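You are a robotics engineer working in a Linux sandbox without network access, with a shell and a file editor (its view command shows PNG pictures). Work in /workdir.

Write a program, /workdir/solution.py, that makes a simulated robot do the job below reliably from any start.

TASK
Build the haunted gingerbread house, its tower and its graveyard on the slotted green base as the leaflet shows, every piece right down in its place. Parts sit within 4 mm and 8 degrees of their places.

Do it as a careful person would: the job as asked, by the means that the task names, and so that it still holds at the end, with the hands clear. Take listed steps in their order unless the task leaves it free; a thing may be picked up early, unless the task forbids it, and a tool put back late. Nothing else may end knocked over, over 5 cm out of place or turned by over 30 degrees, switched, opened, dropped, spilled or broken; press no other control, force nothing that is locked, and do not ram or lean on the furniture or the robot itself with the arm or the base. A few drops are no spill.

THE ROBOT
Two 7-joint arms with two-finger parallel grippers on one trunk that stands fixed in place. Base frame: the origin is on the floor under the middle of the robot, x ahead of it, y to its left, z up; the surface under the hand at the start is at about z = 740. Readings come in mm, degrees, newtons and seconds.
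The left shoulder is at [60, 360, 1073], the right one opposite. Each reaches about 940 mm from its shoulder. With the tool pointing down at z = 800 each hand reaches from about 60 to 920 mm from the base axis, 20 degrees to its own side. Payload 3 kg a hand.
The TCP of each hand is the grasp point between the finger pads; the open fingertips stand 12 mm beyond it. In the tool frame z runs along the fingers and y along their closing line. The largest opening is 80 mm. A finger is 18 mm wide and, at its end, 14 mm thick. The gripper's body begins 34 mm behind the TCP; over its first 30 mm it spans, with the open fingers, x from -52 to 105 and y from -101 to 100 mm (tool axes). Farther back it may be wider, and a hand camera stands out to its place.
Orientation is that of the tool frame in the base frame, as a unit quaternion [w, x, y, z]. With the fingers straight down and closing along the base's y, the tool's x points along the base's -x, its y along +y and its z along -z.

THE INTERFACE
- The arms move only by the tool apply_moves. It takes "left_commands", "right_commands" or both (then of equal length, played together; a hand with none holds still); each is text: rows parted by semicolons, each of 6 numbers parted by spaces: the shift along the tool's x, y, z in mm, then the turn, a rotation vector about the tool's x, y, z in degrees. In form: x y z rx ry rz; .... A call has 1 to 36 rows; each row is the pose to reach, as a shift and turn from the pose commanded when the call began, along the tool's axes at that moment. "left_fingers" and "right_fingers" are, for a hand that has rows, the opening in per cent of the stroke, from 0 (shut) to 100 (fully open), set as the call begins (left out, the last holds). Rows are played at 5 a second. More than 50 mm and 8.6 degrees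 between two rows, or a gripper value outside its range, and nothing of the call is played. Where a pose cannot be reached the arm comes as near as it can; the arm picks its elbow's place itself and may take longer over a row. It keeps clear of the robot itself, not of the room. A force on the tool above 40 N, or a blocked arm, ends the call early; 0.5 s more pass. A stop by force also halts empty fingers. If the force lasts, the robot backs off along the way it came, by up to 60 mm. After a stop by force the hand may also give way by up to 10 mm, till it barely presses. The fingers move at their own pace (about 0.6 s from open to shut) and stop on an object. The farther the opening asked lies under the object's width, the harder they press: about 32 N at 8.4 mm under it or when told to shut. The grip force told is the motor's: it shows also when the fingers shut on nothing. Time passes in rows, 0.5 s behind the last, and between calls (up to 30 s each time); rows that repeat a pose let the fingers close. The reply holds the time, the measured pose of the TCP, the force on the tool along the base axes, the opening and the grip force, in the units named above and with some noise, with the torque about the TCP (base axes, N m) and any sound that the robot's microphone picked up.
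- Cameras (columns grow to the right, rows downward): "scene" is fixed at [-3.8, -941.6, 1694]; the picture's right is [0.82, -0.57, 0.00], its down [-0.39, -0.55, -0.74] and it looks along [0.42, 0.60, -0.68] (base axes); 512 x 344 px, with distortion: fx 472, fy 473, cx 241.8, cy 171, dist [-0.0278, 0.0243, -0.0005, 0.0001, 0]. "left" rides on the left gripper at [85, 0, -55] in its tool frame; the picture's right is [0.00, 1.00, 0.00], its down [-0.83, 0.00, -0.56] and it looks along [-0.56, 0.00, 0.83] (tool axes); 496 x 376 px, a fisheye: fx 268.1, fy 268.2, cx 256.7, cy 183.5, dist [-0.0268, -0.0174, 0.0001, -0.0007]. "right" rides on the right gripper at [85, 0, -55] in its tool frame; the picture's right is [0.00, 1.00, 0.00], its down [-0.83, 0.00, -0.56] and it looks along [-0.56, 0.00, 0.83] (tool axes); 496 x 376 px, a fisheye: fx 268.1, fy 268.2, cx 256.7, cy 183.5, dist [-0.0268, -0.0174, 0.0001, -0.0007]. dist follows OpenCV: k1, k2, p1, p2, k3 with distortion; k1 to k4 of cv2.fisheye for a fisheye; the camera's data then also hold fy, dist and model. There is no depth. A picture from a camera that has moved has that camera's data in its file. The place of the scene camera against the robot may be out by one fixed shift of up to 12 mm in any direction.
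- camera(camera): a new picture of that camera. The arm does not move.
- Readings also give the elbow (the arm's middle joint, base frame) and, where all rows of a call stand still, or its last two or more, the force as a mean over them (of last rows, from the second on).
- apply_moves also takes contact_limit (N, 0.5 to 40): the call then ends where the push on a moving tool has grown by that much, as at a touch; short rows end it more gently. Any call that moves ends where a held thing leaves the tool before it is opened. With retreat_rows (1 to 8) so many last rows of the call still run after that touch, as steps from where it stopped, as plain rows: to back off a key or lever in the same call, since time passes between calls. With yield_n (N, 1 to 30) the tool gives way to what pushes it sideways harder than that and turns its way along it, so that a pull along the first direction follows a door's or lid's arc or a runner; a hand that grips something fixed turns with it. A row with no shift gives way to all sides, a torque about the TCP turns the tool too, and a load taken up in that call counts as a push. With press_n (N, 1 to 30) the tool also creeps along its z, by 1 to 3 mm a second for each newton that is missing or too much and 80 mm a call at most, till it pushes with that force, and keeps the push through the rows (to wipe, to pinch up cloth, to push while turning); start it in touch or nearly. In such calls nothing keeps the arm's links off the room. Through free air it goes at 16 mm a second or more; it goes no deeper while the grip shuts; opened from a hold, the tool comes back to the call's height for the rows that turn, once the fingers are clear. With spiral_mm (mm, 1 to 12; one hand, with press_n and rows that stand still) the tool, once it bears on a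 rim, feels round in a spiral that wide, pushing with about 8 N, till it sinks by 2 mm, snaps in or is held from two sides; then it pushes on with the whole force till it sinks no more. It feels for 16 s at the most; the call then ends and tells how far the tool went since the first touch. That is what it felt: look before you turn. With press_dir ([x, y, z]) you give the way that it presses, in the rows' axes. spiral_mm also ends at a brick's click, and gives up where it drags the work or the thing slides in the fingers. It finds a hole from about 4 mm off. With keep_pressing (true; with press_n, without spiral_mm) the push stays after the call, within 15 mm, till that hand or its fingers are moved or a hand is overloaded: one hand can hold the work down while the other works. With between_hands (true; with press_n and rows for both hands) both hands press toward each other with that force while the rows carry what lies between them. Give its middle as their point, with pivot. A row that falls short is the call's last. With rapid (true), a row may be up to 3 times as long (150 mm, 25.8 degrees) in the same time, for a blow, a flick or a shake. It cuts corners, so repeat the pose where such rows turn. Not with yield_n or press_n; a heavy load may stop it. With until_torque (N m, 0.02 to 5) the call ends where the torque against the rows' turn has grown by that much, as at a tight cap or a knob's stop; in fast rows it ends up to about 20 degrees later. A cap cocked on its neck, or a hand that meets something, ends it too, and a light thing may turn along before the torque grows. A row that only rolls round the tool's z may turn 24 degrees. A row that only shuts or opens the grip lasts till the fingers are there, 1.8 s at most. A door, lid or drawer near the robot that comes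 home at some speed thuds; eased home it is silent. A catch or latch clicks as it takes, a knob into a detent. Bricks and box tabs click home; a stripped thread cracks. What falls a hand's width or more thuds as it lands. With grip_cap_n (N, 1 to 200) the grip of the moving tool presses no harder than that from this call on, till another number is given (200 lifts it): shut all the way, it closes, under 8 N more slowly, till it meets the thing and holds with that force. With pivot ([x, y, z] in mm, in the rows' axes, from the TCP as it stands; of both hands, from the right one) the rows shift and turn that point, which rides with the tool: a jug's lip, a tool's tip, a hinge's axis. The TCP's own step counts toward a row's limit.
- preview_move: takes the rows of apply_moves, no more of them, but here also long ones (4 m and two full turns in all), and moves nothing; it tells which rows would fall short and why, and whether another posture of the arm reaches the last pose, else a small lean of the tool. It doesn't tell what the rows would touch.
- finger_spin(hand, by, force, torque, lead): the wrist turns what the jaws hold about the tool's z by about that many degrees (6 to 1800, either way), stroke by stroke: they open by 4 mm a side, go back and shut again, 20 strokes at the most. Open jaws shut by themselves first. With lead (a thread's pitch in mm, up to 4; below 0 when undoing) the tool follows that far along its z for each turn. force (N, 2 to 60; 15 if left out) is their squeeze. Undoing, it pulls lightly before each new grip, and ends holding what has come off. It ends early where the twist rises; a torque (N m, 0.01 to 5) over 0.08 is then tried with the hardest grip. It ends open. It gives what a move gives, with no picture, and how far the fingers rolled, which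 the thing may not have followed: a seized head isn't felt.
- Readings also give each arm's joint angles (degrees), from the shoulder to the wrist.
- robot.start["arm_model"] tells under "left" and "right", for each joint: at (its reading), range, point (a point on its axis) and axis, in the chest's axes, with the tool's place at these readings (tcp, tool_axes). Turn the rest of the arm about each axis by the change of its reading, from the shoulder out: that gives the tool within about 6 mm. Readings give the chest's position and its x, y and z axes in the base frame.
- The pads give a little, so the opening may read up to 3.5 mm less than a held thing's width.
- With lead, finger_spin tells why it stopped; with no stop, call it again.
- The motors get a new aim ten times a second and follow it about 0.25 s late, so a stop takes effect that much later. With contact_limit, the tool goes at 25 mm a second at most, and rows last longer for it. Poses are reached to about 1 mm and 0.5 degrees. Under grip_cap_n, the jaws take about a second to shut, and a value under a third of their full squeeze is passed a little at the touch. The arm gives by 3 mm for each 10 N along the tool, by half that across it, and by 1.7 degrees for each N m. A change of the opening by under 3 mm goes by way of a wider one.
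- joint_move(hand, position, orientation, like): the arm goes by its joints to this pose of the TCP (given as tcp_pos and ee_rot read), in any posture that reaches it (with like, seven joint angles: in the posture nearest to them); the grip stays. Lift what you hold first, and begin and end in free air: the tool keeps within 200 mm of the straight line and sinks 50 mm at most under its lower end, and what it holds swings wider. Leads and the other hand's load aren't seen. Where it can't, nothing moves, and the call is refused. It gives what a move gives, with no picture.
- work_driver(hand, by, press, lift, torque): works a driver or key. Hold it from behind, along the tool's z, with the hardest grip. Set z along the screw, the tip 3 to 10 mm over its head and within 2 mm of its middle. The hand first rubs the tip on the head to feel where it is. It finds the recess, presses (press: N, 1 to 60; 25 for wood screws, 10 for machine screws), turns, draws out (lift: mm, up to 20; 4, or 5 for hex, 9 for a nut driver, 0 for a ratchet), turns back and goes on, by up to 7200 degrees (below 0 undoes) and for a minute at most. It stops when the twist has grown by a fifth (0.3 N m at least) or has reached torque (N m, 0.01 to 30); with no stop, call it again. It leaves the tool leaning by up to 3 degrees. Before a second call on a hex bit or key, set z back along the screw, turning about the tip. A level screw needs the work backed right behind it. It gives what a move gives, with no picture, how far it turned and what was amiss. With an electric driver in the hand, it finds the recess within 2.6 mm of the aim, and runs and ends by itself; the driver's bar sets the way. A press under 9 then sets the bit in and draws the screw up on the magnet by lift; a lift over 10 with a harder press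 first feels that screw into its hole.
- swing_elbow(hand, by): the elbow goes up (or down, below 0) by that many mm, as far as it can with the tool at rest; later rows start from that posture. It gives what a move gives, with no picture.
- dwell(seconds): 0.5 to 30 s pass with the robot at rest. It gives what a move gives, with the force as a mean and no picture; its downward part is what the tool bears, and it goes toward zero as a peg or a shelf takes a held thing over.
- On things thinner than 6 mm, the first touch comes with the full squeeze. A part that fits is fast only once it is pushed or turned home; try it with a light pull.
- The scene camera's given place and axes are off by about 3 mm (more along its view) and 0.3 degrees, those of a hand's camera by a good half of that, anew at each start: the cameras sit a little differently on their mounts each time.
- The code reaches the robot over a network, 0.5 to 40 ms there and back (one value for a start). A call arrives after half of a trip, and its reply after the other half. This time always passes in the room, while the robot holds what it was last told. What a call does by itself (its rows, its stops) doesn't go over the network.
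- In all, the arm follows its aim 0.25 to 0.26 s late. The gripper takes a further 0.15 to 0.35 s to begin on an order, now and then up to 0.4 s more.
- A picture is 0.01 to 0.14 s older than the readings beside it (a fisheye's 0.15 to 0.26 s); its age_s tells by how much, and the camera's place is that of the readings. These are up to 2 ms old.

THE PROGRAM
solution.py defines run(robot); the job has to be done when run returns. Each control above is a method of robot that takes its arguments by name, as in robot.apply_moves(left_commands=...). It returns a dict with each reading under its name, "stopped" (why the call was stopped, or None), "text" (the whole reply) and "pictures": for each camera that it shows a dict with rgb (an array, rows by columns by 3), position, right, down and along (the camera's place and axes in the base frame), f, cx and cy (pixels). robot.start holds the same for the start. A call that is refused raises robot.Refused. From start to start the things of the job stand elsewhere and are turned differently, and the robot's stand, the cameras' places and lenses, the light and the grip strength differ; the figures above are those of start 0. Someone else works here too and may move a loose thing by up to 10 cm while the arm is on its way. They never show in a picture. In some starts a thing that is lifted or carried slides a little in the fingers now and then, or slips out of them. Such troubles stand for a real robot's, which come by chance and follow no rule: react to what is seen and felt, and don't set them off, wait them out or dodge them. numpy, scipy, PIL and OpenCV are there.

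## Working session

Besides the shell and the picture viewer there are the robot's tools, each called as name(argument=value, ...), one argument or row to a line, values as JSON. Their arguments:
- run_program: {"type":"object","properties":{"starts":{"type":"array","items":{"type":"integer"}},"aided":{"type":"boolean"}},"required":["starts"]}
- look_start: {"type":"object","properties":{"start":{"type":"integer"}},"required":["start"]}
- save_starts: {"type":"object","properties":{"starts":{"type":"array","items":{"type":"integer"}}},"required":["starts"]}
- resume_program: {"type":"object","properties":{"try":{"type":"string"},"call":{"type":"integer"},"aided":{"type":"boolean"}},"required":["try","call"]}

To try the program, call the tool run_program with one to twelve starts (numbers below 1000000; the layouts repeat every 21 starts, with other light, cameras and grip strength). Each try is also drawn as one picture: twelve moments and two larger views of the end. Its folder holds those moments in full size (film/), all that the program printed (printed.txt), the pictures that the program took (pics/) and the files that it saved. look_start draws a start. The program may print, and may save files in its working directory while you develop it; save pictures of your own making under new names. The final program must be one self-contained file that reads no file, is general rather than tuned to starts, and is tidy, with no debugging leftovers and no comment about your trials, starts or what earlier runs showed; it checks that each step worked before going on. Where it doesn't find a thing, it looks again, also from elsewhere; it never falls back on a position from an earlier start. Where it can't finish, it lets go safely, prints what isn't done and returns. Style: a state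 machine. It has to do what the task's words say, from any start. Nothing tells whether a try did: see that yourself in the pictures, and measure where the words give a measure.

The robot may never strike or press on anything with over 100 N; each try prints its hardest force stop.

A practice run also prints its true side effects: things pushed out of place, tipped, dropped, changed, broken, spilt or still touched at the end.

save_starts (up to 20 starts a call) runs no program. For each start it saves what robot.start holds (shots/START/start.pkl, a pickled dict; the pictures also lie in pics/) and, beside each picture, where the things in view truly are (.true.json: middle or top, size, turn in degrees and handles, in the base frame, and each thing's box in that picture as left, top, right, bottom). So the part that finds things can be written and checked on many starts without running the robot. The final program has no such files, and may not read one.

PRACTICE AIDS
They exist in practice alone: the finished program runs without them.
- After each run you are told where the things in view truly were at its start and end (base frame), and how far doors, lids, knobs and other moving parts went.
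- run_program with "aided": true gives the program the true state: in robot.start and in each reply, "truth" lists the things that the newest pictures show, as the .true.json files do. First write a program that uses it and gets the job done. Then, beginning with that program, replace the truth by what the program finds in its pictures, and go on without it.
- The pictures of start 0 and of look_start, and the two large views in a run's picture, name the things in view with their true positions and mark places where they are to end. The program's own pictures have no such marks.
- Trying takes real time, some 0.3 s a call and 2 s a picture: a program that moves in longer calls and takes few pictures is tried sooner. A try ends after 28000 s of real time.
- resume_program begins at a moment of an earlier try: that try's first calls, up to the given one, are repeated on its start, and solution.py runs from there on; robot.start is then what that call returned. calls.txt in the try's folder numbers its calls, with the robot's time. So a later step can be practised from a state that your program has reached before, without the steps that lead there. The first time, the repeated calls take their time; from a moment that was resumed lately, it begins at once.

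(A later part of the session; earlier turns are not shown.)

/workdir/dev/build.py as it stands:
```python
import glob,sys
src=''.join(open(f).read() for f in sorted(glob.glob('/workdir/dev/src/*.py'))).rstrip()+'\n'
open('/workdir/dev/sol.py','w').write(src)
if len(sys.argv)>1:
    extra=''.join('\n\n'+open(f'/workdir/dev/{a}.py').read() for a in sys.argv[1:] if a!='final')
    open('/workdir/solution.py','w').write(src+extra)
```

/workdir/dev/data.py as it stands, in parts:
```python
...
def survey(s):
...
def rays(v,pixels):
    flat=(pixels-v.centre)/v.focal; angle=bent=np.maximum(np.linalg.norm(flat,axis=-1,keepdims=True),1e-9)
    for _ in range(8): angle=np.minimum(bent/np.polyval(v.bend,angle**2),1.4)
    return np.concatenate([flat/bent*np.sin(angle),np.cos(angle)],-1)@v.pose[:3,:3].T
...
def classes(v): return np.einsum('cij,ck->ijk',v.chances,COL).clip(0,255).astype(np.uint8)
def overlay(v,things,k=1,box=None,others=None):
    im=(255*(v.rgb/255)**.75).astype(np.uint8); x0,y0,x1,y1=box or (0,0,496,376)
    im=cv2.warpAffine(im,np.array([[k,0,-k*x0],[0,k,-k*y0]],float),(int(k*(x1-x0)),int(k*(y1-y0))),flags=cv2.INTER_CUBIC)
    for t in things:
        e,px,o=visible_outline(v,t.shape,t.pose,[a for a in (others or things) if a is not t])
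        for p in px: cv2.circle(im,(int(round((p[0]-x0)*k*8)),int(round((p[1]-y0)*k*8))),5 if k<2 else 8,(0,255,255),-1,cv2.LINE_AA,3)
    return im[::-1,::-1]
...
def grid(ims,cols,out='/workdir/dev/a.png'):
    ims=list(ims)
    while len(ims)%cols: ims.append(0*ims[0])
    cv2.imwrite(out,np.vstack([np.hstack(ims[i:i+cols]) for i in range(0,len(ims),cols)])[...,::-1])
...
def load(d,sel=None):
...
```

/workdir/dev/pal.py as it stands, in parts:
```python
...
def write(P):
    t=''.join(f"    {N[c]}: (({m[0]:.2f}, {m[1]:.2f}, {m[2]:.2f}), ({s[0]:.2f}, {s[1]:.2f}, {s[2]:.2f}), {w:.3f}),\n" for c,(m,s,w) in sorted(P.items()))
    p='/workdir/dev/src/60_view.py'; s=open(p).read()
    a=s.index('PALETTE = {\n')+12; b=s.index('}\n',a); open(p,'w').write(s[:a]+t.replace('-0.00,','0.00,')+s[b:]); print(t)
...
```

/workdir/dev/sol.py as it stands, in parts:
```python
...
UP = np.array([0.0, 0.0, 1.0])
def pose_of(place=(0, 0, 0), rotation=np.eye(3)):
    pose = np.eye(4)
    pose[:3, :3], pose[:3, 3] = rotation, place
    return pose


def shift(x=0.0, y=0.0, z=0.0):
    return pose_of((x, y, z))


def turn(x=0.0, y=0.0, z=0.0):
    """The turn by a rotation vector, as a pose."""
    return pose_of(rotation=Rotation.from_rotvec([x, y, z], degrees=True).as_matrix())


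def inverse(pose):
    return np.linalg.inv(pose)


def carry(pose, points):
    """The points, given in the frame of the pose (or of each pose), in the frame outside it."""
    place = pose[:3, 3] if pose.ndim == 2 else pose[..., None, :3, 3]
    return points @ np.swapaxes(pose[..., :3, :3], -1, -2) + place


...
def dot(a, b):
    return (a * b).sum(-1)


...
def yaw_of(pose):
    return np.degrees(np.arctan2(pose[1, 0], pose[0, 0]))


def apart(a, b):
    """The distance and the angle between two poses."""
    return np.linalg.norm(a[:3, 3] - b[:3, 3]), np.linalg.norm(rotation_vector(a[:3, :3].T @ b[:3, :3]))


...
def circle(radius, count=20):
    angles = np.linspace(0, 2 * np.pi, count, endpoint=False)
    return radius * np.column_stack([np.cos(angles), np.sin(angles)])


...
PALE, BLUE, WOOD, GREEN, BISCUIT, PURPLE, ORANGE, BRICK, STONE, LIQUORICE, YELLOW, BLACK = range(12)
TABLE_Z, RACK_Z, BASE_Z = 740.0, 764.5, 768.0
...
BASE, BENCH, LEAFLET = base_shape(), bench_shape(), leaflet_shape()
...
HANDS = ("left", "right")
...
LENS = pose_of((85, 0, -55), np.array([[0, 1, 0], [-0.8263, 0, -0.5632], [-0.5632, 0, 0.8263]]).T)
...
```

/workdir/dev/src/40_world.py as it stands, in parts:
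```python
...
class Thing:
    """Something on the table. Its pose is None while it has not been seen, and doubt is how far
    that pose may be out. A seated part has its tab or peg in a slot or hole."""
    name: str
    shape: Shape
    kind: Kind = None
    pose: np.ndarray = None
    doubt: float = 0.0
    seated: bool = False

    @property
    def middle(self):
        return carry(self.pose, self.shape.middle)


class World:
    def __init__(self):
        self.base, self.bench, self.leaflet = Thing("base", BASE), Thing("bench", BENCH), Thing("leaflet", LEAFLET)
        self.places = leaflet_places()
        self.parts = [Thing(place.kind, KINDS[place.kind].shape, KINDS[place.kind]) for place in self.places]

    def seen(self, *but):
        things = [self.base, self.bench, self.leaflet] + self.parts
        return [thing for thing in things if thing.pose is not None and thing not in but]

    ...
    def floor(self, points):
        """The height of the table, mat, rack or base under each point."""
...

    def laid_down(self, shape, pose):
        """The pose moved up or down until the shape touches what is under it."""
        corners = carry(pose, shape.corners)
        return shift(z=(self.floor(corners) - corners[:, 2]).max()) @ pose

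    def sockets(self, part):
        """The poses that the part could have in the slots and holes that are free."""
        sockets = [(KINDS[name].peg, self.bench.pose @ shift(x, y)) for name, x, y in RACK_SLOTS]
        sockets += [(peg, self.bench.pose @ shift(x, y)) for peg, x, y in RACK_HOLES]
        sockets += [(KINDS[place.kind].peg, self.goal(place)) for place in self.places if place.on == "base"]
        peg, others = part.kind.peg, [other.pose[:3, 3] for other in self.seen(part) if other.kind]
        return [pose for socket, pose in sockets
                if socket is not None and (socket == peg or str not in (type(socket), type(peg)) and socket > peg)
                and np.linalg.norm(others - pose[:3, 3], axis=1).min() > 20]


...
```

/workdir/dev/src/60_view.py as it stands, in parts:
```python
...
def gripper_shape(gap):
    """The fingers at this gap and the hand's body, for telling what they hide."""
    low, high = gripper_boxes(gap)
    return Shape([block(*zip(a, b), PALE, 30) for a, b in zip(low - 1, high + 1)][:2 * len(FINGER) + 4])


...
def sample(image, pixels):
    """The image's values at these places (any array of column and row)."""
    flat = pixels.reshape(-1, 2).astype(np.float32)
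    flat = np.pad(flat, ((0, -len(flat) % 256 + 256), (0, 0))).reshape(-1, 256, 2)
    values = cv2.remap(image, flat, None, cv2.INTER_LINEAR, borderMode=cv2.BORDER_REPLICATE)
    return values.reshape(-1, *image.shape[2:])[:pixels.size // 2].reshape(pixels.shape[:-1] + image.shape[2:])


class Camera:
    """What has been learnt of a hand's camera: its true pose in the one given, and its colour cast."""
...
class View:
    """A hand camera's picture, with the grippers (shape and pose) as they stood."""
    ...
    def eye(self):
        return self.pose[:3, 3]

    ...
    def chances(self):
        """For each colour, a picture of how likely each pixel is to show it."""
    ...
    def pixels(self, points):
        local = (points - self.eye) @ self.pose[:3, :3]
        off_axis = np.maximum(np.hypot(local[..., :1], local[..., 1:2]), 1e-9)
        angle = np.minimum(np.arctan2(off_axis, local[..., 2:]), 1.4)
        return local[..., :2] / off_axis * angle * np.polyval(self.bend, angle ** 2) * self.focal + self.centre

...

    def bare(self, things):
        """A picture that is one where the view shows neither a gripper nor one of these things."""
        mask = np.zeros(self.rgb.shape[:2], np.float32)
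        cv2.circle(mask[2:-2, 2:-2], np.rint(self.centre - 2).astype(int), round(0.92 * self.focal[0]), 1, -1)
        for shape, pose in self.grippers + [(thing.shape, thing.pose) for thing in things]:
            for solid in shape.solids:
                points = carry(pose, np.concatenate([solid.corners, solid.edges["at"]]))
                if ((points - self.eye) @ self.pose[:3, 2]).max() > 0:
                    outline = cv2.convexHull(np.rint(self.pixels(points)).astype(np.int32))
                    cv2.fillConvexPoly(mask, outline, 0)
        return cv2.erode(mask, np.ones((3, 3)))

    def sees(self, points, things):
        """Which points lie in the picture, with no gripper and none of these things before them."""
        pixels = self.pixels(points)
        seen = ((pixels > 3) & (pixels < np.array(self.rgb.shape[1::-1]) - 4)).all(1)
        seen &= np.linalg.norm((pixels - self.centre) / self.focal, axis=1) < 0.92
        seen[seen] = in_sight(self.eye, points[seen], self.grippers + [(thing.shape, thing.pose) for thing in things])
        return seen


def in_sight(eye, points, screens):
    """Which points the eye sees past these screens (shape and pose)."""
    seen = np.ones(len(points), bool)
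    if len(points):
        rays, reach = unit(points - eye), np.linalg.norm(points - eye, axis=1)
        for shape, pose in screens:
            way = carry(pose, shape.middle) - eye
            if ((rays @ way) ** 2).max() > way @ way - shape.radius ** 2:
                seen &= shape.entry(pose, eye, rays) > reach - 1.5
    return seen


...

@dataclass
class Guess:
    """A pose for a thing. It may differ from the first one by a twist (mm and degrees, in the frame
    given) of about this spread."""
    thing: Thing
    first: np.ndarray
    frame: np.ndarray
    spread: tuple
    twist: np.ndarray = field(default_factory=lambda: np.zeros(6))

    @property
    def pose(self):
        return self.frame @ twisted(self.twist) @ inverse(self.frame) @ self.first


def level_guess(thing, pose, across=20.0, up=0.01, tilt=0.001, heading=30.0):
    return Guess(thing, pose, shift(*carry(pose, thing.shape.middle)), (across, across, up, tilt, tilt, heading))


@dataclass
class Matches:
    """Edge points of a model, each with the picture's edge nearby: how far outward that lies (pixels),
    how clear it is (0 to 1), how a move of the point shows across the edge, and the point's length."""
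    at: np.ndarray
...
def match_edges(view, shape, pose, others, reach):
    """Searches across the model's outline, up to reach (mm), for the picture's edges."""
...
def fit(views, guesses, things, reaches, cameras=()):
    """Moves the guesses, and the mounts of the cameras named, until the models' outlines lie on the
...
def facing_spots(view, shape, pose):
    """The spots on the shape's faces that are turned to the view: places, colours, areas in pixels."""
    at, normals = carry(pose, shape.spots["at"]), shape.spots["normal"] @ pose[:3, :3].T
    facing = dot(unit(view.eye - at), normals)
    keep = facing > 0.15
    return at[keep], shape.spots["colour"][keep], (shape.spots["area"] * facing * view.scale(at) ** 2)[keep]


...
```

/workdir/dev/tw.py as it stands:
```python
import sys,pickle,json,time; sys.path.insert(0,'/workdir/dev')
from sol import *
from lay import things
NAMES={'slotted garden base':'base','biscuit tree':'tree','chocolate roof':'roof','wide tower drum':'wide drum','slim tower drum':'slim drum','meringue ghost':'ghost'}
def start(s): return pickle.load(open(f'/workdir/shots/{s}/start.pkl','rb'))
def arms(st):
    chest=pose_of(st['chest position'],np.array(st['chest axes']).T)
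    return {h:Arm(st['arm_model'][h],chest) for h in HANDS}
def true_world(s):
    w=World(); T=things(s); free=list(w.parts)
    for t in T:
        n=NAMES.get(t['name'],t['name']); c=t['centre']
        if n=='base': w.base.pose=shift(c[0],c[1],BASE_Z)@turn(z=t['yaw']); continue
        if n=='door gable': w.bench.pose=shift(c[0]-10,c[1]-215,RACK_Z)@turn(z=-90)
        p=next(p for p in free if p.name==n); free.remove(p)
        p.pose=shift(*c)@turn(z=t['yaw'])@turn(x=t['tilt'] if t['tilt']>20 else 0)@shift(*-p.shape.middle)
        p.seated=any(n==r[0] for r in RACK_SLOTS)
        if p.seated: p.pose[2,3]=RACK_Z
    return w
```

View /workdir/dev/a.png

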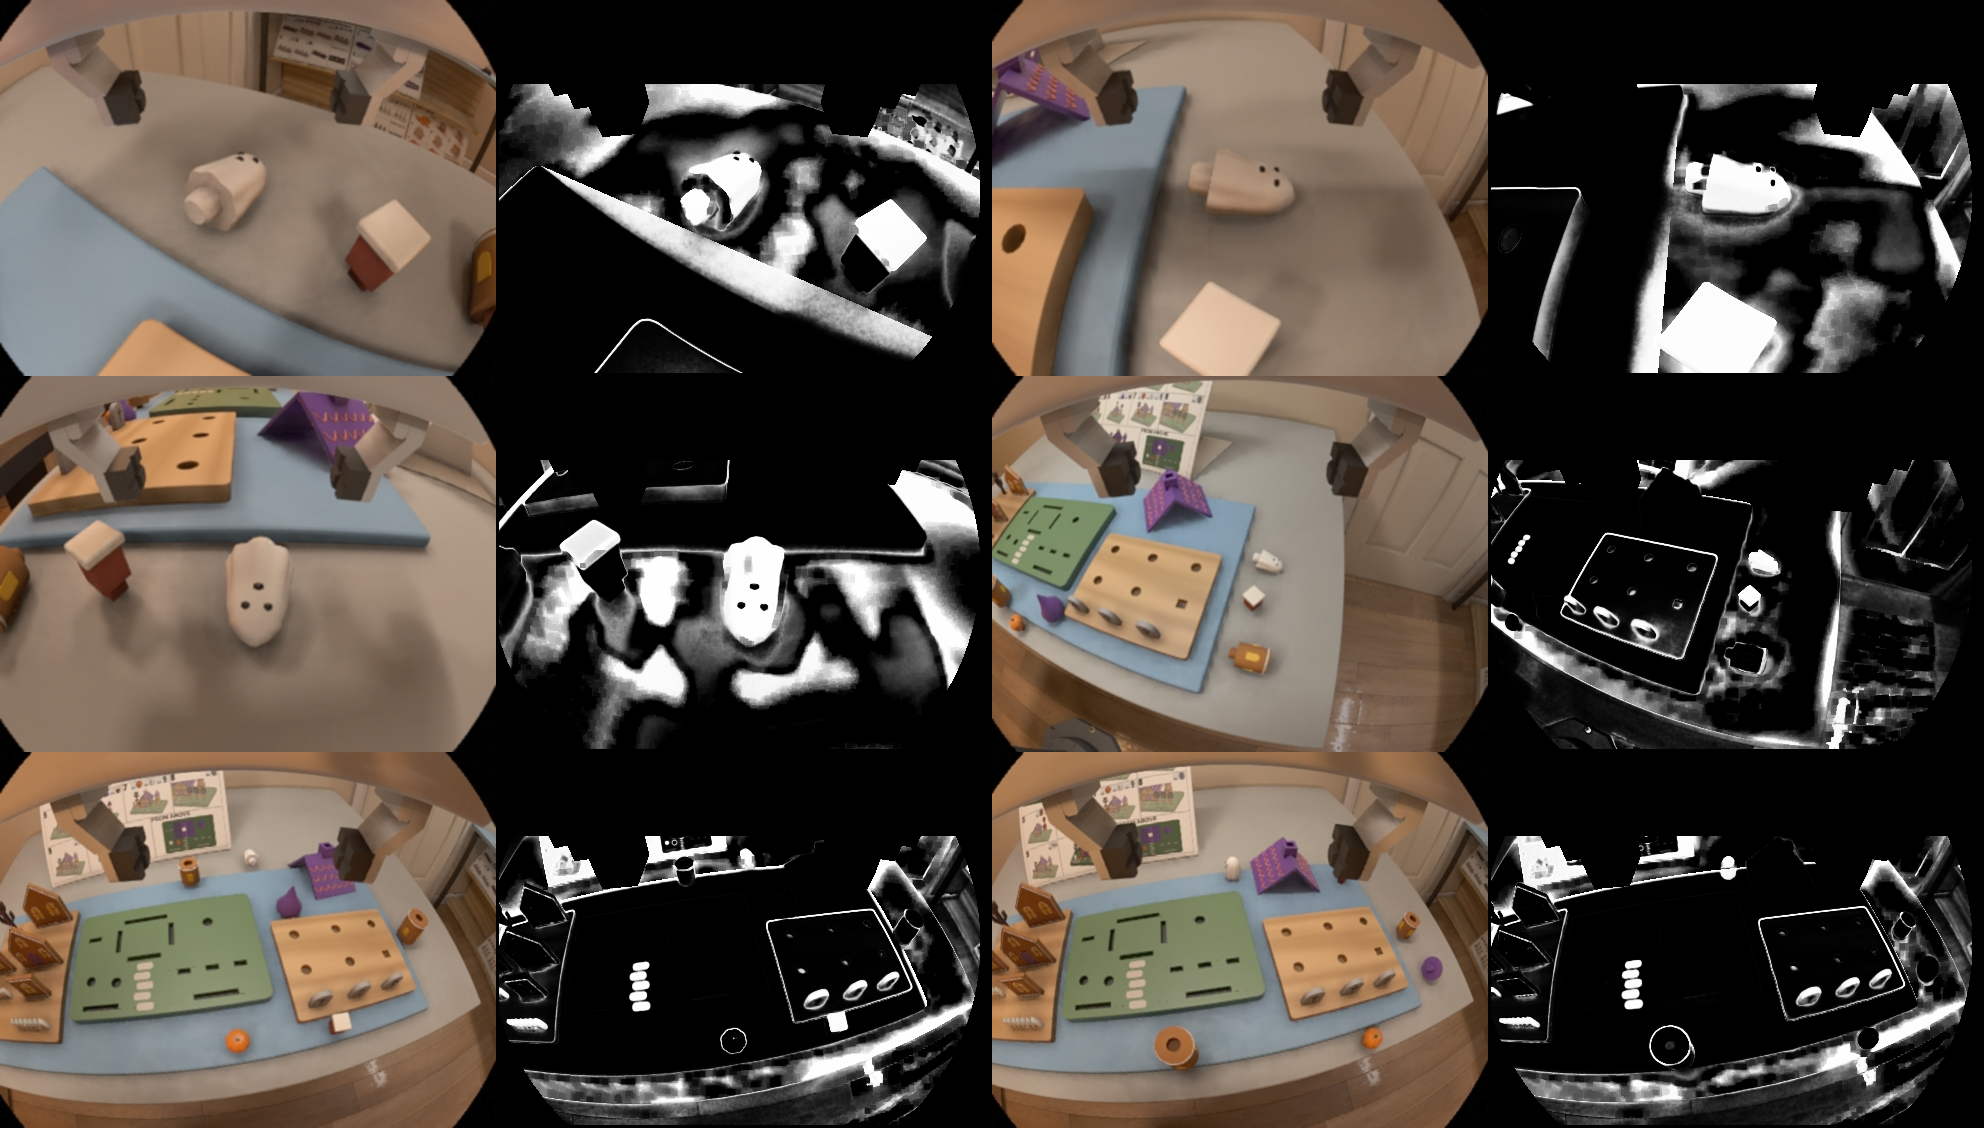

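```bash
cd /workdir && export OMP_NUM_THREADS=1 OPENBLAS_NUM_THREADS=1 && python3 - <<'E'
p='dev/src/60_view.py'; s=open(p).read()
a=s.index('    def bare(self'); b=s.index('    def sees(self')
s=s[:a]+'''    def rays(self, pixels):
        flat = (pixels - self.centre) / self.focal
        angle = bent = np.maximum(np.linalg.norm(flat, axis=-1, keepdims=True), 1e-9)
        for _ in range(5):
            angle = np.minimum(bent / np.polyval(self.bend, angle ** 2), 1.4)
        return np.concatenate([flat / bent * np.sin(angle), np.cos(angle)], -1) @ self.pose[:3, :3].T

    def bare(self, screens):
        """A picture that is one where the view shows none of these screens (shape and pose)."""
        height, width = self.rgb.shape[:2]
        pixels = np.stack(np.meshgrid(np.arange(1.5, width, 4), np.arange(1.5, height, 4)), -1)
        free = in_sight(self.eye, self.eye + 3000 * self.rays(pixels.reshape(-1, 2)), screens).reshape(pixels.shape[:2])
        return cv2.erode(cv2.resize(free.astype(np.float32), (width, height)), np.ones((3, 3)))

    @cached_property
    def field(self):
        """A picture that is one where the view is good and shows no gripper."""
        inside = np.zeros(self.rgb.shape[:2], np.float32)
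        cv2.circle(inside, np.rint(self.centre).astype(int), round(0.92 * self.focal[0]), 1, -1)
        return np.pad((inside * self.bare(self.grippers))[2:-2, 2:-2], 2)

'''+s[b:]
s=s.replace("self.grippers + [(thing.shape, thing.pose) for thing in things])\n        return seen","self.grippers + screens_of(things))\n        return seen")
s=s.replace('''def in_sight(eye''','''def screens_of(things):
    return [(thing.shape, thing.pose) for thing in things]


def in_sight(eye''')
s=s.replace("PALE, 30) for a, b","PALE, 100) for a, b")
s=s.replace('''        local = (points - self.eye) @ self.pose[:3, :3]
        off_axis = np.maximum(np.hypot(local[..., :1], local[..., 1:2]), 1e-9)
        angle = np.minimum(np.arctan2(off_axis, local[..., 2:]), 1.4)
        return local[..., :2] / off_axis * angle * np.polyval(self.bend, angle ** 2) * self.focal + self.centre''','''        pose = self.pose
        x, y, z = pose[:3, :3].T @ (points - pose[:3, 3]).reshape(-1, 3).T
        off_axis = np.sqrt(x * x + y * y) + 1e-9
        angle = np.minimum(np.arctan2(off_axis, z), 1.4)
        bent = angle * np.polyval(self.bend, angle * angle) / off_axis
        pixels = [x * bent * self.focal[0] + self.centre[0], y * bent * self.focal[1] + self.centre[1]]
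        return np.stack(pixels, 1).reshape(*points.shape[:-1], 2)''')
a=s.index('@dataclass\nclass Verdict')
s=s[:a]+'''@dataclass
class Verdict:
    """How well pictures bear out a pose: the shares of the outline that lie on clear edges and of the
    faces that have their colour, and the length of outline seen (pixels)."""
    edges: float
    inside: float
    seen: float


def judge(views, shape, pose, others):
    sums = np.zeros(3)
    for view in views:
        found = match_edges(view, shape, pose, others, 1.5)
        at, colours, areas = facing_spots(view, shape, pose)
        areas = areas * view.sees(at, others)
        close = 1 / (1 + (found.offset / np.maximum(0.8, 0.7 * view.scale(found.at))) ** 4)
        sums += (found.length @ (np.minimum(1, found.clarity / 0.45) * close),
                 found.length.sum() * (areas @ view.chance(colours, view.pixels(at))) / max(areas.sum(), 1e-6),
                 found.length.sum())
    return Verdict(*(sums[:2] / max(sums[2], 1e-6)), sums[2])


'''
open(p,'w').write(s)
p='dev/src/40_world.py'; s=open(p).read()
s=s.replace('''    def laid_down(self, shape, pose):
        """The pose moved up or down until the shape touches what is under it."""
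        corners = carry(pose, shape.corners)
        return shift(z=(self.floor(corners) - corners[:, 2]).max()) @ pose
''','''    def laid_down(self, shape, poses):
        """The poses moved up or down until the shape touches what is under it."""
        corners, poses = carry(poses, shape.corners), poses.copy()
        poses[..., 2, 3] += (self.floor(corners) - corners[..., 2]).max(-1)
        return poses
''')
s=s.replace('''        peg, others = part.kind.peg, [other.pose[:3, 3] for other in self.seen(part) if other.kind]
''','''        peg, others = part.kind.peg, [other.pose[:3, 3] for other in self.seen(part) if other.kind] + [np.zeros(3)]
''')
s=s.replace('''    seated: bool = False

''','''    seated: bool = False
    level: float = None

''').replace('''that pose may be out. A seated part has its tab or peg in a slot or hole."""''','''that pose may be out. A seated part has its tab or peg in a slot or hole. What is no part
    always stands at its level."""''')
s=s.replace('''        self.base, self.bench, self.leaflet = Thing("base", BASE), Thing("bench", BENCH), Thing("leaflet", LEAFLET)
''','''        self.base, self.bench = Thing("base", BASE, level=BASE_Z), Thing("bench", BENCH, level=RACK_Z)
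        self.leaflet = Thing("leaflet", LEAFLET, doubt=4, level=TABLE_Z)
''')
open(p,'w').write(s)
E
cat > dev/src/70_search.py <<'E'
# ----------------------------------------------------------------------------------------------
# Finding things in the pictures
# ----------------------------------------------------------------------------------------------

MAP_STEP = 4.0
MAP = np.stack(np.meshgrid(np.arange(250, 1200, MAP_STEP), np.arange(-800, 700, MAP_STEP), [0], indexing="ij"), -1)[:, :, 0]
NEIGHBOURS = np.array(list(product((0, -1, 1), repeat=3)), float)


@cache
def telling_spots(shape, count):
    """Spots of equal area, spread over the shape's telling faces."""
    spots = shape.spots
    if shape.radius > 100:
        spots = spots[(spots["colour"] != PALE) & (spots["normal"][:, 2] > 0.3)]
    total = np.cumsum(spots["area"])
    spots = spots[np.searchsorted(total, (np.arange(count) + 0.5) / count * total[-1])]
    spots["area"] = total[-1] / count
    return spots


def moved(poses, pivot, steps):
    """Each pose after each step (x, y, heading), the turn being about the pivot in its own frame."""
    pivots = carry(poses, pivot[None])[:, None, 0]
    turns = Rotation.from_rotvec(np.outer(steps[:, 2], UP), degrees=True).as_matrix()
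    result = np.tile(np.eye(4), (len(poses), len(steps), 1, 1))
    result[..., :3, :3] = turns @ poses[:, None, :3, :3]
    result[..., :3, 3] = pivots + steps * (1, 1, 0) - result[..., :3, :3] @ pivot
    return result


@dataclass
class Sighting:
    pose: np.ndarray
    seated: bool
    verdict: Verdict
    fill: float

    @property
    def worth(self):
        return self.verdict.edges + 0.5 * self.fill + 0.08 * self.seated


class Search:
    """The search for one thing: first for patches of its colours that nothing known explains, then
    for the poses that cover most of such a patch, which are then fitted and judged by their edges."""

    def __init__(self, views, world, thing):
        self.views, self.world, self.thing, self.shape = views, world, thing, thing.shape
        self.others = world.seen(thing)
        self.spots = telling_spots(self.shape, 200 if self.shape.radius > 100 else 70)
        self.pivot = self.spots["at"].mean(0)
        self.size = np.sqrt(np.mean(dot(self.spots["at"] - self.pivot, self.spots["at"] - self.pivot)))
        explained = [other for other in self.others if other is not world.bench and not (other is world.base and thing.kind)]
        self.fields = [view.field * view.bare(screens_of(explained)) for view in views]
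        self.clues = [{colour: (self.chance(view, colour) - 0.35) * field for colour in np.unique(self.spots["colour"])}
                      for view, field in zip(views, self.fields)]

    def chance(self, view, colour):
        if colour not in (PALE, STONE):
            return view.chances[colour]
        return view.chances[colour] * np.maximum(view.relief, 1 - view.bare(screens_of([self.world.bench])))

    def resting(self, poses):
        """The poses at the height at which the thing would rest."""
        if self.thing.kind:
            return self.world.laid_down(self.shape, poses)
        poses[..., 2, 3] = self.thing.level
        return poses

    def seeds(self, count):
        """The middles of the likeliest patches on a map of the table."""
        points = MAP.copy()
        if self.thing.kind:
            points[..., 2] = self.world.floor(points) + 0.9 * self.size
        else:
            points[..., 2] = self.thing.level + self.pivot[2]
        sums, weights = np.zeros((2, *MAP.shape[:2]), np.float32)
        for view, field, clues in zip(self.views, self.fields, self.clues):
            pixels, scale = view.pixels(points), view.scale(points)
            sums += scale * sample(np.max(list(clues.values()), axis=0) + 0.35 * field, pixels)
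            weights += scale * sample(field, pixels)
        share = cv2.GaussianBlur((sums / (weights + 0.2)) ** 1.5, (0, 0), 0.4 * self.size / MAP_STEP)
        reach = round(1.3 * self.shape.radius / MAP_STEP) + 2
        if self.thing.kind:
            ring = cv2.circle(np.zeros((2 * reach + 1,) * 2, np.uint8), (reach, reach), reach, 1)
            share -= 0.6 * cv2.dilate(share, ring)
        found = []
        while len(found) < count and share.max() > 0.05:
            cell = np.unravel_index(share.argmax(), share.shape)
            found.append(points[cell])
            share[np.linalg.norm(points - points[cell], axis=-1) < 1.5 * self.size] = 0
        return found

    def cover(self, poses, chosen):
        """For each pose, the clues that the thing would cover in the chosen views, and its area there."""
        at, normals = carry(poses, self.spots["at"]), self.spots["normal"] @ np.swapaxes(poses[..., :3, :3], -1, -2)
        total, area = np.zeros((2, *poses.shape[:-2]))
        for number in chosen:
            view, sight = self.views[number], self.views[number].eye - at
            pixels = view.pixels(at)
            sizes = np.maximum(0, np.einsum("...i,...i", sight, normals)) * np.einsum("...i,...i", sight, sight) ** -1.5
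            for colour, clue in self.clues[number].items():
                which = self.spots["colour"] == colour
                total += dot(sample(clue, pixels[..., which, :]), sizes[..., which])
            area += dot(sample(self.fields[number], pixels), sizes)
        return total, area

    def best_views(self, place, count=5):
        """The numbers of the views that show most of what is at this place."""
        points = place + self.size * np.vstack([np.zeros(3), np.eye(3), -np.eye(3)[:2]])
        worths = np.array([sample(field, view.pixels(points)).mean() * view.scale(place)
                           for view, field in zip(self.views, self.fields)])
        return [number for number in np.argsort(-worths)[:count] if worths[number] > 0.15]

    def stands(self):
        """The ways in which the thing may stand or lie, a few degrees apart."""
        kind = self.thing.kind
        spans = [(tilt, 360 if tilt % 180 else 360 / kind.sides) for tilt in kind.rests] if kind else [(0, 360)]
        return np.array([turn(z=heading) @ turn(x=tilt) for tilt, span in spans for heading in np.arange(0, span, 20)])

    def rough_poses(self, seed, chosen, count):
        """The poses near the seed that cover most, each unlike the others."""
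        poses, step = shift(*seed) @ self.stands() @ shift(*-self.pivot), 0.45 * self.size
        steps = np.array([(x, y, 0) for x, y in product(range(-2, 3), repeat=2)], float)
        for keep, share in ((4 * count, 1), (2 * count, 0.5), (count, 0.25), (count, 0.12)):
            trials = self.resting(moved(poses, self.pivot, steps * (step, step, 20) * share))
            totals = self.cover(trials, chosen)[0]
            ranked, poses, steps = trials[np.arange(len(trials)), totals.argmax(1)][np.argsort(-totals.max(1))], [], NEIGHBOURS
            for pose in ranked:
                if len(poses) < keep and all(apart(pose, other)[1] > 25 for other in poses):
                    poses.append(pose)
            poses = np.array(poses)
        return poses

    def sighting(self, pose, seated, chosen):
        """The pose fitted to the chosen views, and what they say of it."""
        views, kind = [self.views[number] for number in chosen], self.thing.kind
        if not kind:
            guess, reaches = level_guess(self.thing, pose), (16, 10, 6, 3, 2)
        elif seated:
            guess, reaches = level_guess(self.thing, pose, 1.0, 0.3, 0.5, 1.0 if kind.sides == 2 else 10), (3, 2)
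        else:
            guess, reaches = level_guess(self.thing, pose, 8, 3, 5, 20), (5, 3.5, 2.5, 2)
        fit(views, [guess], self.others, reaches)
        total, area = self.cover(guess.pose, chosen)
        return Sighting(guess.pose, seated, judge(views, self.shape, guess.pose, self.others), total / (0.65 * area + 1e-12))

    def sightings(self, seed, count=3):
        chosen = self.best_views(seed, 5 if self.thing.kind else 8)
        if not chosen:
            return []
        trials = [(pose, False) for pose in self.rough_poses(seed, chosen, count)]
        if self.thing.kind:
            trials += [(pose, True) for pose in self.world.sockets(self.thing) if np.linalg.norm((pose[:3, 3] - seed)[:2]) < 25]
        return [self.sighting(pose, seated, chosen) for pose, seated in trials]

    def best(self, seeds):
        return max((found for seed in seeds for found in self.sightings(seed)), key=lambda found: found.worth, default=None)


E
python3 dev/build.py
cd dev && cat > s1.py <<'E'
from data import *
# base and bench from the start pictures alone
def startviews(s):
    st=start(s); V=[]
    for h in HANDS:
        p=st['pictures'][h]; T=pose_of(p['position'],np.array([p['right'],p['down'],p['along']]).T)@inverse(LENS)
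        V.append(View(p,Camera(),[(gripper_shape(80),T)]))
    return V
for s in range(int(sys.argv[1]),int(sys.argv[2])):
    V=startviews(s); tw=true_world(s); w=World(); out=[]
    for t,tr in ((w.base,tw.base),(w.bench,tw.bench),(w.leaflet,None)):
        t0=time.time(); S=Search(V,w,t); F=sorted([f for sd in S.seeds(1 if tr else 3) for f in S.sightings(sd)],key=lambda f:-f.worth)
        if not F: out.append('none'); continue
        f=F[0]; t.pose=f.pose
        out.append(f"{np.round(apart(f.pose,tr.pose),1) if tr else np.r_[f.pose[:2,3],yaw_of(f.pose)].round()} e{f.verdict.edges:.2f}/{F[1].verdict.edges:.2f} f{f.fill:.2f} n{f.verdict.seen:.0f} {time.time()-t0:.1f}s")
    print(s,' | '.join(out))
E
python3 s1.py 0 21
```

```text
0 [2.8 0.3] e0.72/0.31 f0.87 n2557 0.3s | [4.2 0. ] e0.79/0.62 f0.59 n1411 0.1s | [ 893. -136. -103.] e0.60/0.60 f0.02 n539 0.3s
1 [0.6 0.5] e0.68/0.28 f0.87 n1856 0.2s | [2.7 0.3] e0.71/0.33 f0.69 n938 0.1s | [832. 125. -97.] e0.50/0.50 f0.07 n787 0.3s
2 [5.3 0.1] e0.73/0.33 f0.87 n2348 0.3s | [4.5 0.1] e0.87/0.15 f0.60 n1232 0.1s | [869.  55. -78.] e0.62/0.21 f0.15 n543 0.3s
3 [0.5 0.3] e0.63/0.28 f0.88 n1602 0.2s | [5.3 0. ] e0.63/0.52 f0.66 n1194 0.1s | [1040.   -9.  -89.] e0.68/0.23 f0.05 n138 0.2s
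4 [0.6 0.3] e0.65/0.30 f0.88 n1763 0.2s | [4.8 0.2] e0.66/0.15 f0.52 n1217 0.1s | [1005.    7.  -99.] e0.75/0.75 f0.07 n122 0.2s
5 [1.9 0.3] e0.75/0.38 f0.80 n2652 0.2s | [2.8 0.2] e0.86/0.16 f0.59 n1471 0.1s | [868.  -8. -81.] e0.60/0.28 f0.03 n765 0.3s
6 [3.4 0.1] e0.59/0.27 f0.87 n2469 0.2s | [  4.3 179.9] e0.64/0.53 f0.38 n1348 0.1s | [874. 163. -92.] e0.64/0.55 f0.02 n206 0.2s
7 [0.6 0.6] e0.69/0.25 f0.86 n2179 0.2s | [1.  0.2] e0.87/0.13 f0.62 n1162 0.1s | [ 925.  101. -102.] e0.30/0.24 f0.60 n328 0.2s
8 [2.2 0.2] e0.74/0.29 f0.88 n2367 0.3s | [1.3 0. ] e0.87/0.68 f0.55 n1405 0.1s | [961.  83. -99.] e0.28/0.24 f0.22 n238 0.2s
9 [1.4 0.4] e0.60/0.33 f0.84 n2442 0.3s | [5.5 0.1] e0.72/0.12 f0.65 n1480 0.1s | [1083.   58. -150.] e0.28/0.35 f0.08 n144 0.2s
10 [0.9 0.2] e0.66/0.32 f0.84 n2367 0.3s | [4.6 0.5] e0.50/0.51 f0.61 n1404 0.1s | [ 857. -339.   81.] e0.15/0.19 f0.50 n614 0.3s
11 [3.3 0. ] e0.64/0.26 f0.87 n2484 0.3s | [2.9 0.1] e0.60/0.52 f0.48 n1388 0.1s | [ 792. -173.   87.] e0.29/0.13 f0.95 n264 0.2s
12 [2.5 0. ] e0.74/0.29 f0.83 n2687 0.2s | [2.  0.3] e0.60/0.55 f0.64 n1235 0.1s | [ 754. -209.    1.] e0.25/0.31 f0.20 n449 0.3s
13 [2.8 0. ] e0.48/0.22 f0.86 n2226 0.2s | [2.6 0.3] e0.59/0.48 f0.56 n1213 0.1s | [ 940. -249.   78.] e0.18/0.24 f0.76 n295 0.2s
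14 [0.9 0.1] e0.87/0.29 f0.88 n2193 0.2s | [2.1 0.1] e0.58/0.54 f0.56 n1310 0.1s | [888. -16.  96.] e0.15/0.19 f0.85 n223 0.3s
15 [5.8 0.3] e0.55/0.26 f0.87 n2179 0.2s | [1.8 0.2] e0.48/0.44 f0.62 n1325 0.1s | [ 927. -244.   88.] e0.29/0.18 f0.94 n230 0.2s
16 [2.6 0. ] e0.79/0.31 f0.88 n1935 0.2s | [ 95.  179.9] e0.47/0.10 f0.41 n863 0.1s | [956.   9. -92.] e0.73/0.73 f0.08 n385 0.2s
17 [0.6 1.1] e0.54/0.26 f0.87 n2037 0.2s | [4.2 0.2] e0.93/0.46 f0.74 n1281 0.1s | [878. -25. -92.] e0.59/0.17 f-0.01 n739 0.3s
18 [0.9 0.5] e0.66/0.29 f0.88 n1864 0.2s | [2.1 0.3] e0.53/0.35 f0.57 n2588 0.2s | [978. -78. 128.] e0.33/0.25 f0.91 n205 0.2s
19 [5.2 0.1] e0.59/0.26 f0.87 n2407 0.2s | [4.2 0. ] e0.54/0.49 f0.61 n1396 0.1s | [ 975. -284.   96.] e0.26/0.70 f0.98 n367 0.2s
20 [2.5 0.3] e0.72/0.26 f0.89 n2120 0.2s | [2.5 0.1] e0.56/0.51 f0.61 n1269 0.1s | [1022.  -94.  101.] e0.20/0.38 f0.96 n173 0.2s
```

```bash
cd /workdir && export OMP_NUM_THREADS=1 OPENBLAS_NUM_THREADS=1 && wc -l dev/src/*.py && python3 dev/build.py
cd dev && cat > s2.py <<'E'
from data import *
M=pickle.load(open('/tmp/mounts.pkl','rb')) if __import__('os').path.exists('/tmp/mounts.pkl') else None
ims=[]
for s in range(43,64):
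    V=survey(s); tw=true_world(s%21); w=World(); out=[]
    for t,tr in ((w.base,tw.base),(w.bench,tw.bench),(w.leaflet,None)):
        t0=time.time(); S=Search(V,w,t); F=sorted([f for sd in S.seeds(1 if tr else 3) for f in S.sightings(sd)],key=lambda f:-f.worth)
        if not F: out.append('none'); continue
        f=F[0]; t.pose=f.pose
        out.append(f"{np.round(apart(f.pose,tr.pose),1) if tr else np.r_[f.pose[:2,3],yaw_of(f.pose)].round()} e{f.verdict.edges:.2f}/{F[1].verdict.edges:.2f} f{f.fill:.2f}/{F[1].fill:.2f} n{f.verdict.seen:.0f} {time.time()-t0:.1f}s")
    print(s,' | '.join(out))
    if s%4==0: ims+=[overlay(V[7],[w.leaflet],others=w.seen()),classes(V[7])[::-1,::-1]]
grid(ims,4)
E
python3 s2.py
```

```text
  218 dev/src/10_geom.py
  197 dev/src/20_kit.py
  165 dev/src/30_arm.py
  187 dev/src/40_world.py
  173 dev/src/50_body.py
  318 dev/src/60_view.py
  161 dev/src/70_search.py
 1419 total
43 [2.4 0.4] e0.44/0.20 f0.82/0.81 n12448 1.4s | [1.1 0.3] e0.46/0.33 f0.58/0.44 n9704 0.7s | [833. 122. -96.] e0.46/0.14 f0.06/0.62 n2392 1.2s
44 [0.5 0.2] e0.55/0.22 f0.80/0.81 n12430 1.4s | [3.  0.2] e0.50/0.40 f0.57/0.41 n9710 0.7s | [ 926. -152.   94.] e0.14/0.16 f0.55/0.31 n1787 1.2s
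45 [1.5 0. ] e0.57/0.25 f0.83/0.85 n11387 1.1s | [1.1 0.2] e0.48/0.34 f0.63/0.47 n8816 0.7s | [1035.   -7.  -89.] e0.57/0.48 f0.11/0.04 n1764 1.2s
46 [0.9 0. ] e0.57/0.26 f0.83/0.83 n11224 1.3s | [0.4 0. ] e0.52/0.40 f0.56/0.40 n9491 0.8s | [998.   9. -99.] e0.56/0.52 f0.03/0.02 n1611 1.2s
47 [1.8 0.2] e0.39/0.22 f0.78/0.79 n12351 1.3s | [1.1 0. ] e0.39/0.28 f0.54/0.36 n9544 0.8s | [865.  -4. -80.] e0.55/0.22 f0.08/0.11 n2344 1.2s
48 [0.8 0.1] e0.57/0.28 f0.82/0.83 n12490 1.3s | [0.5 0.1] e0.57/0.43 f0.55/0.40 n9679 0.8s | [871. 163. -92.] e0.51/0.50 f0.04/0.04 n2684 1.2s
49 [1.3 0. ] e0.66/0.29 f0.80/0.81 n12458 1.3s | [0.9 0.2] e0.56/0.43 f0.58/0.39 n9669 0.8s | [897.  96. -93.] e0.53/0.50 f0.13/0.14 n2219 1.2s
50 [1.3 0.5] e0.43/0.24 f0.80/0.80 n12449 1.2s | [1.1 0.3] e0.45/0.34 f0.55/0.47 n9636 0.7s | [924.  77. -88.] e0.61/0.50 f0.13/0.07 n2293 1.2s
51 [2.3 0.1] e0.50/0.22 f0.83/0.85 n10949 1.2s | [1.  0.2] e0.52/0.41 f0.58/0.36 n9569 0.7s | [ 972.  105. -104.] e0.42/0.41 f0.02/0.04 n1938 1.2s
52 [1.9 0.1] e0.31/0.18 f0.80/0.81 n12113 1.3s | [0.5 0.2] e0.41/0.31 f0.60/0.42 n9324 0.8s | [ 932. -335.   77.] e0.14/0.37 f0.51/-0.01 n1577 1.3s
53 [1. 0.] e0.60/0.25 f0.81/0.81 n12447 1.3s | [2.2 0. ] e0.44/0.33 f0.53/0.40 n9683 0.8s | [805. 103. -94.] e0.51/0.51 f0.07/0.07 n2780 1.4s
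54 [1.3 0.2] e0.54/0.25 f0.83/0.85 n12209 1.3s | [2.5 0.2] e0.46/0.37 f0.58/0.45 n9627 0.8s | [856. -26. -83.] e0.43/0.24 f0.17/0.06 n2510 1.2s
55 [2.2 0.5] e0.43/0.24 f0.80/0.80 n12523 1.2s | [2.6 0.2] e0.52/0.18 f0.57/0.38 n8720 0.7s | [942. -50. -79.] e0.54/0.50 f0.10/0.12 n2188 1.2s
56 [2.4 0.1] e0.59/0.26 f0.80/0.82 n12396 1.2s | [2.3 0. ] e0.65/0.47 f0.62/0.40 n9377 0.7s | [873. 179. -92.] e0.52/0.54 f0.16/0.12 n2454 1.2s
57 [1.7 0.1] e0.65/0.25 f0.82/0.83 n12468 1.2s | [1.2 0.1] e0.61/0.45 f0.64/0.48 n9744 0.7s | [932. -33. -92.] e0.53/0.46 f0.11/0.13 n2355 1.2s
58 [1.9 0.3] e0.44/0.22 f0.85/0.85 n10914 1.0s | [2.8 0. ] e0.48/0.35 f0.56/0.49 n8776 0.7s | [957.   7. -92.] e0.51/0.50 f0.11/0.11 n2294 1.2s
59 [2.3 0.1] e0.49/0.25 f0.79/0.79 n12458 1.2s | [2.3 0.1] e0.57/0.41 f0.62/0.45 n9366 0.7s | [882. -26. -91.] e0.60/0.60 f0.07/0.05 n2361 1.3s
60 [1.2 0.1] e0.41/0.21 f0.82/0.83 n12162 1.2s | [2.2 0.3] e0.49/0.13 f0.55/0.35 n9527 0.7s | [911.  45. -94.] e0.46/0.45 f0.07/0.08 n2332 1.3s
61 [2.2 0.1] e0.59/0.24 f0.81/0.82 n10997 1.1s | [1.5 0.1] e0.58/0.46 f0.56/0.43 n9109 0.7s | [1019. -352.   79.] e0.17/0.54 f0.81/0.04 n1768 1.1s
62 [4.4 0.2] e0.46/0.23 f0.81/0.83 n11232 1.1s | [2.1 0. ] e0.53/0.39 f0.60/0.44 n9436 0.7s | [ 974.   91. -104.] e0.40/0.15 f0.03/0.53 n2221 1.2s
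63 [0.7 0.1] e0.68/0.30 f0.82/0.84 n12542 1.2s | [1.4 0.1] e0.68/0.52 f0.58/0.41 n9772 0.7s | [ 892. -131. -104.] e0.59/0.59 f0.10/0.10 n2168 1.3s
```

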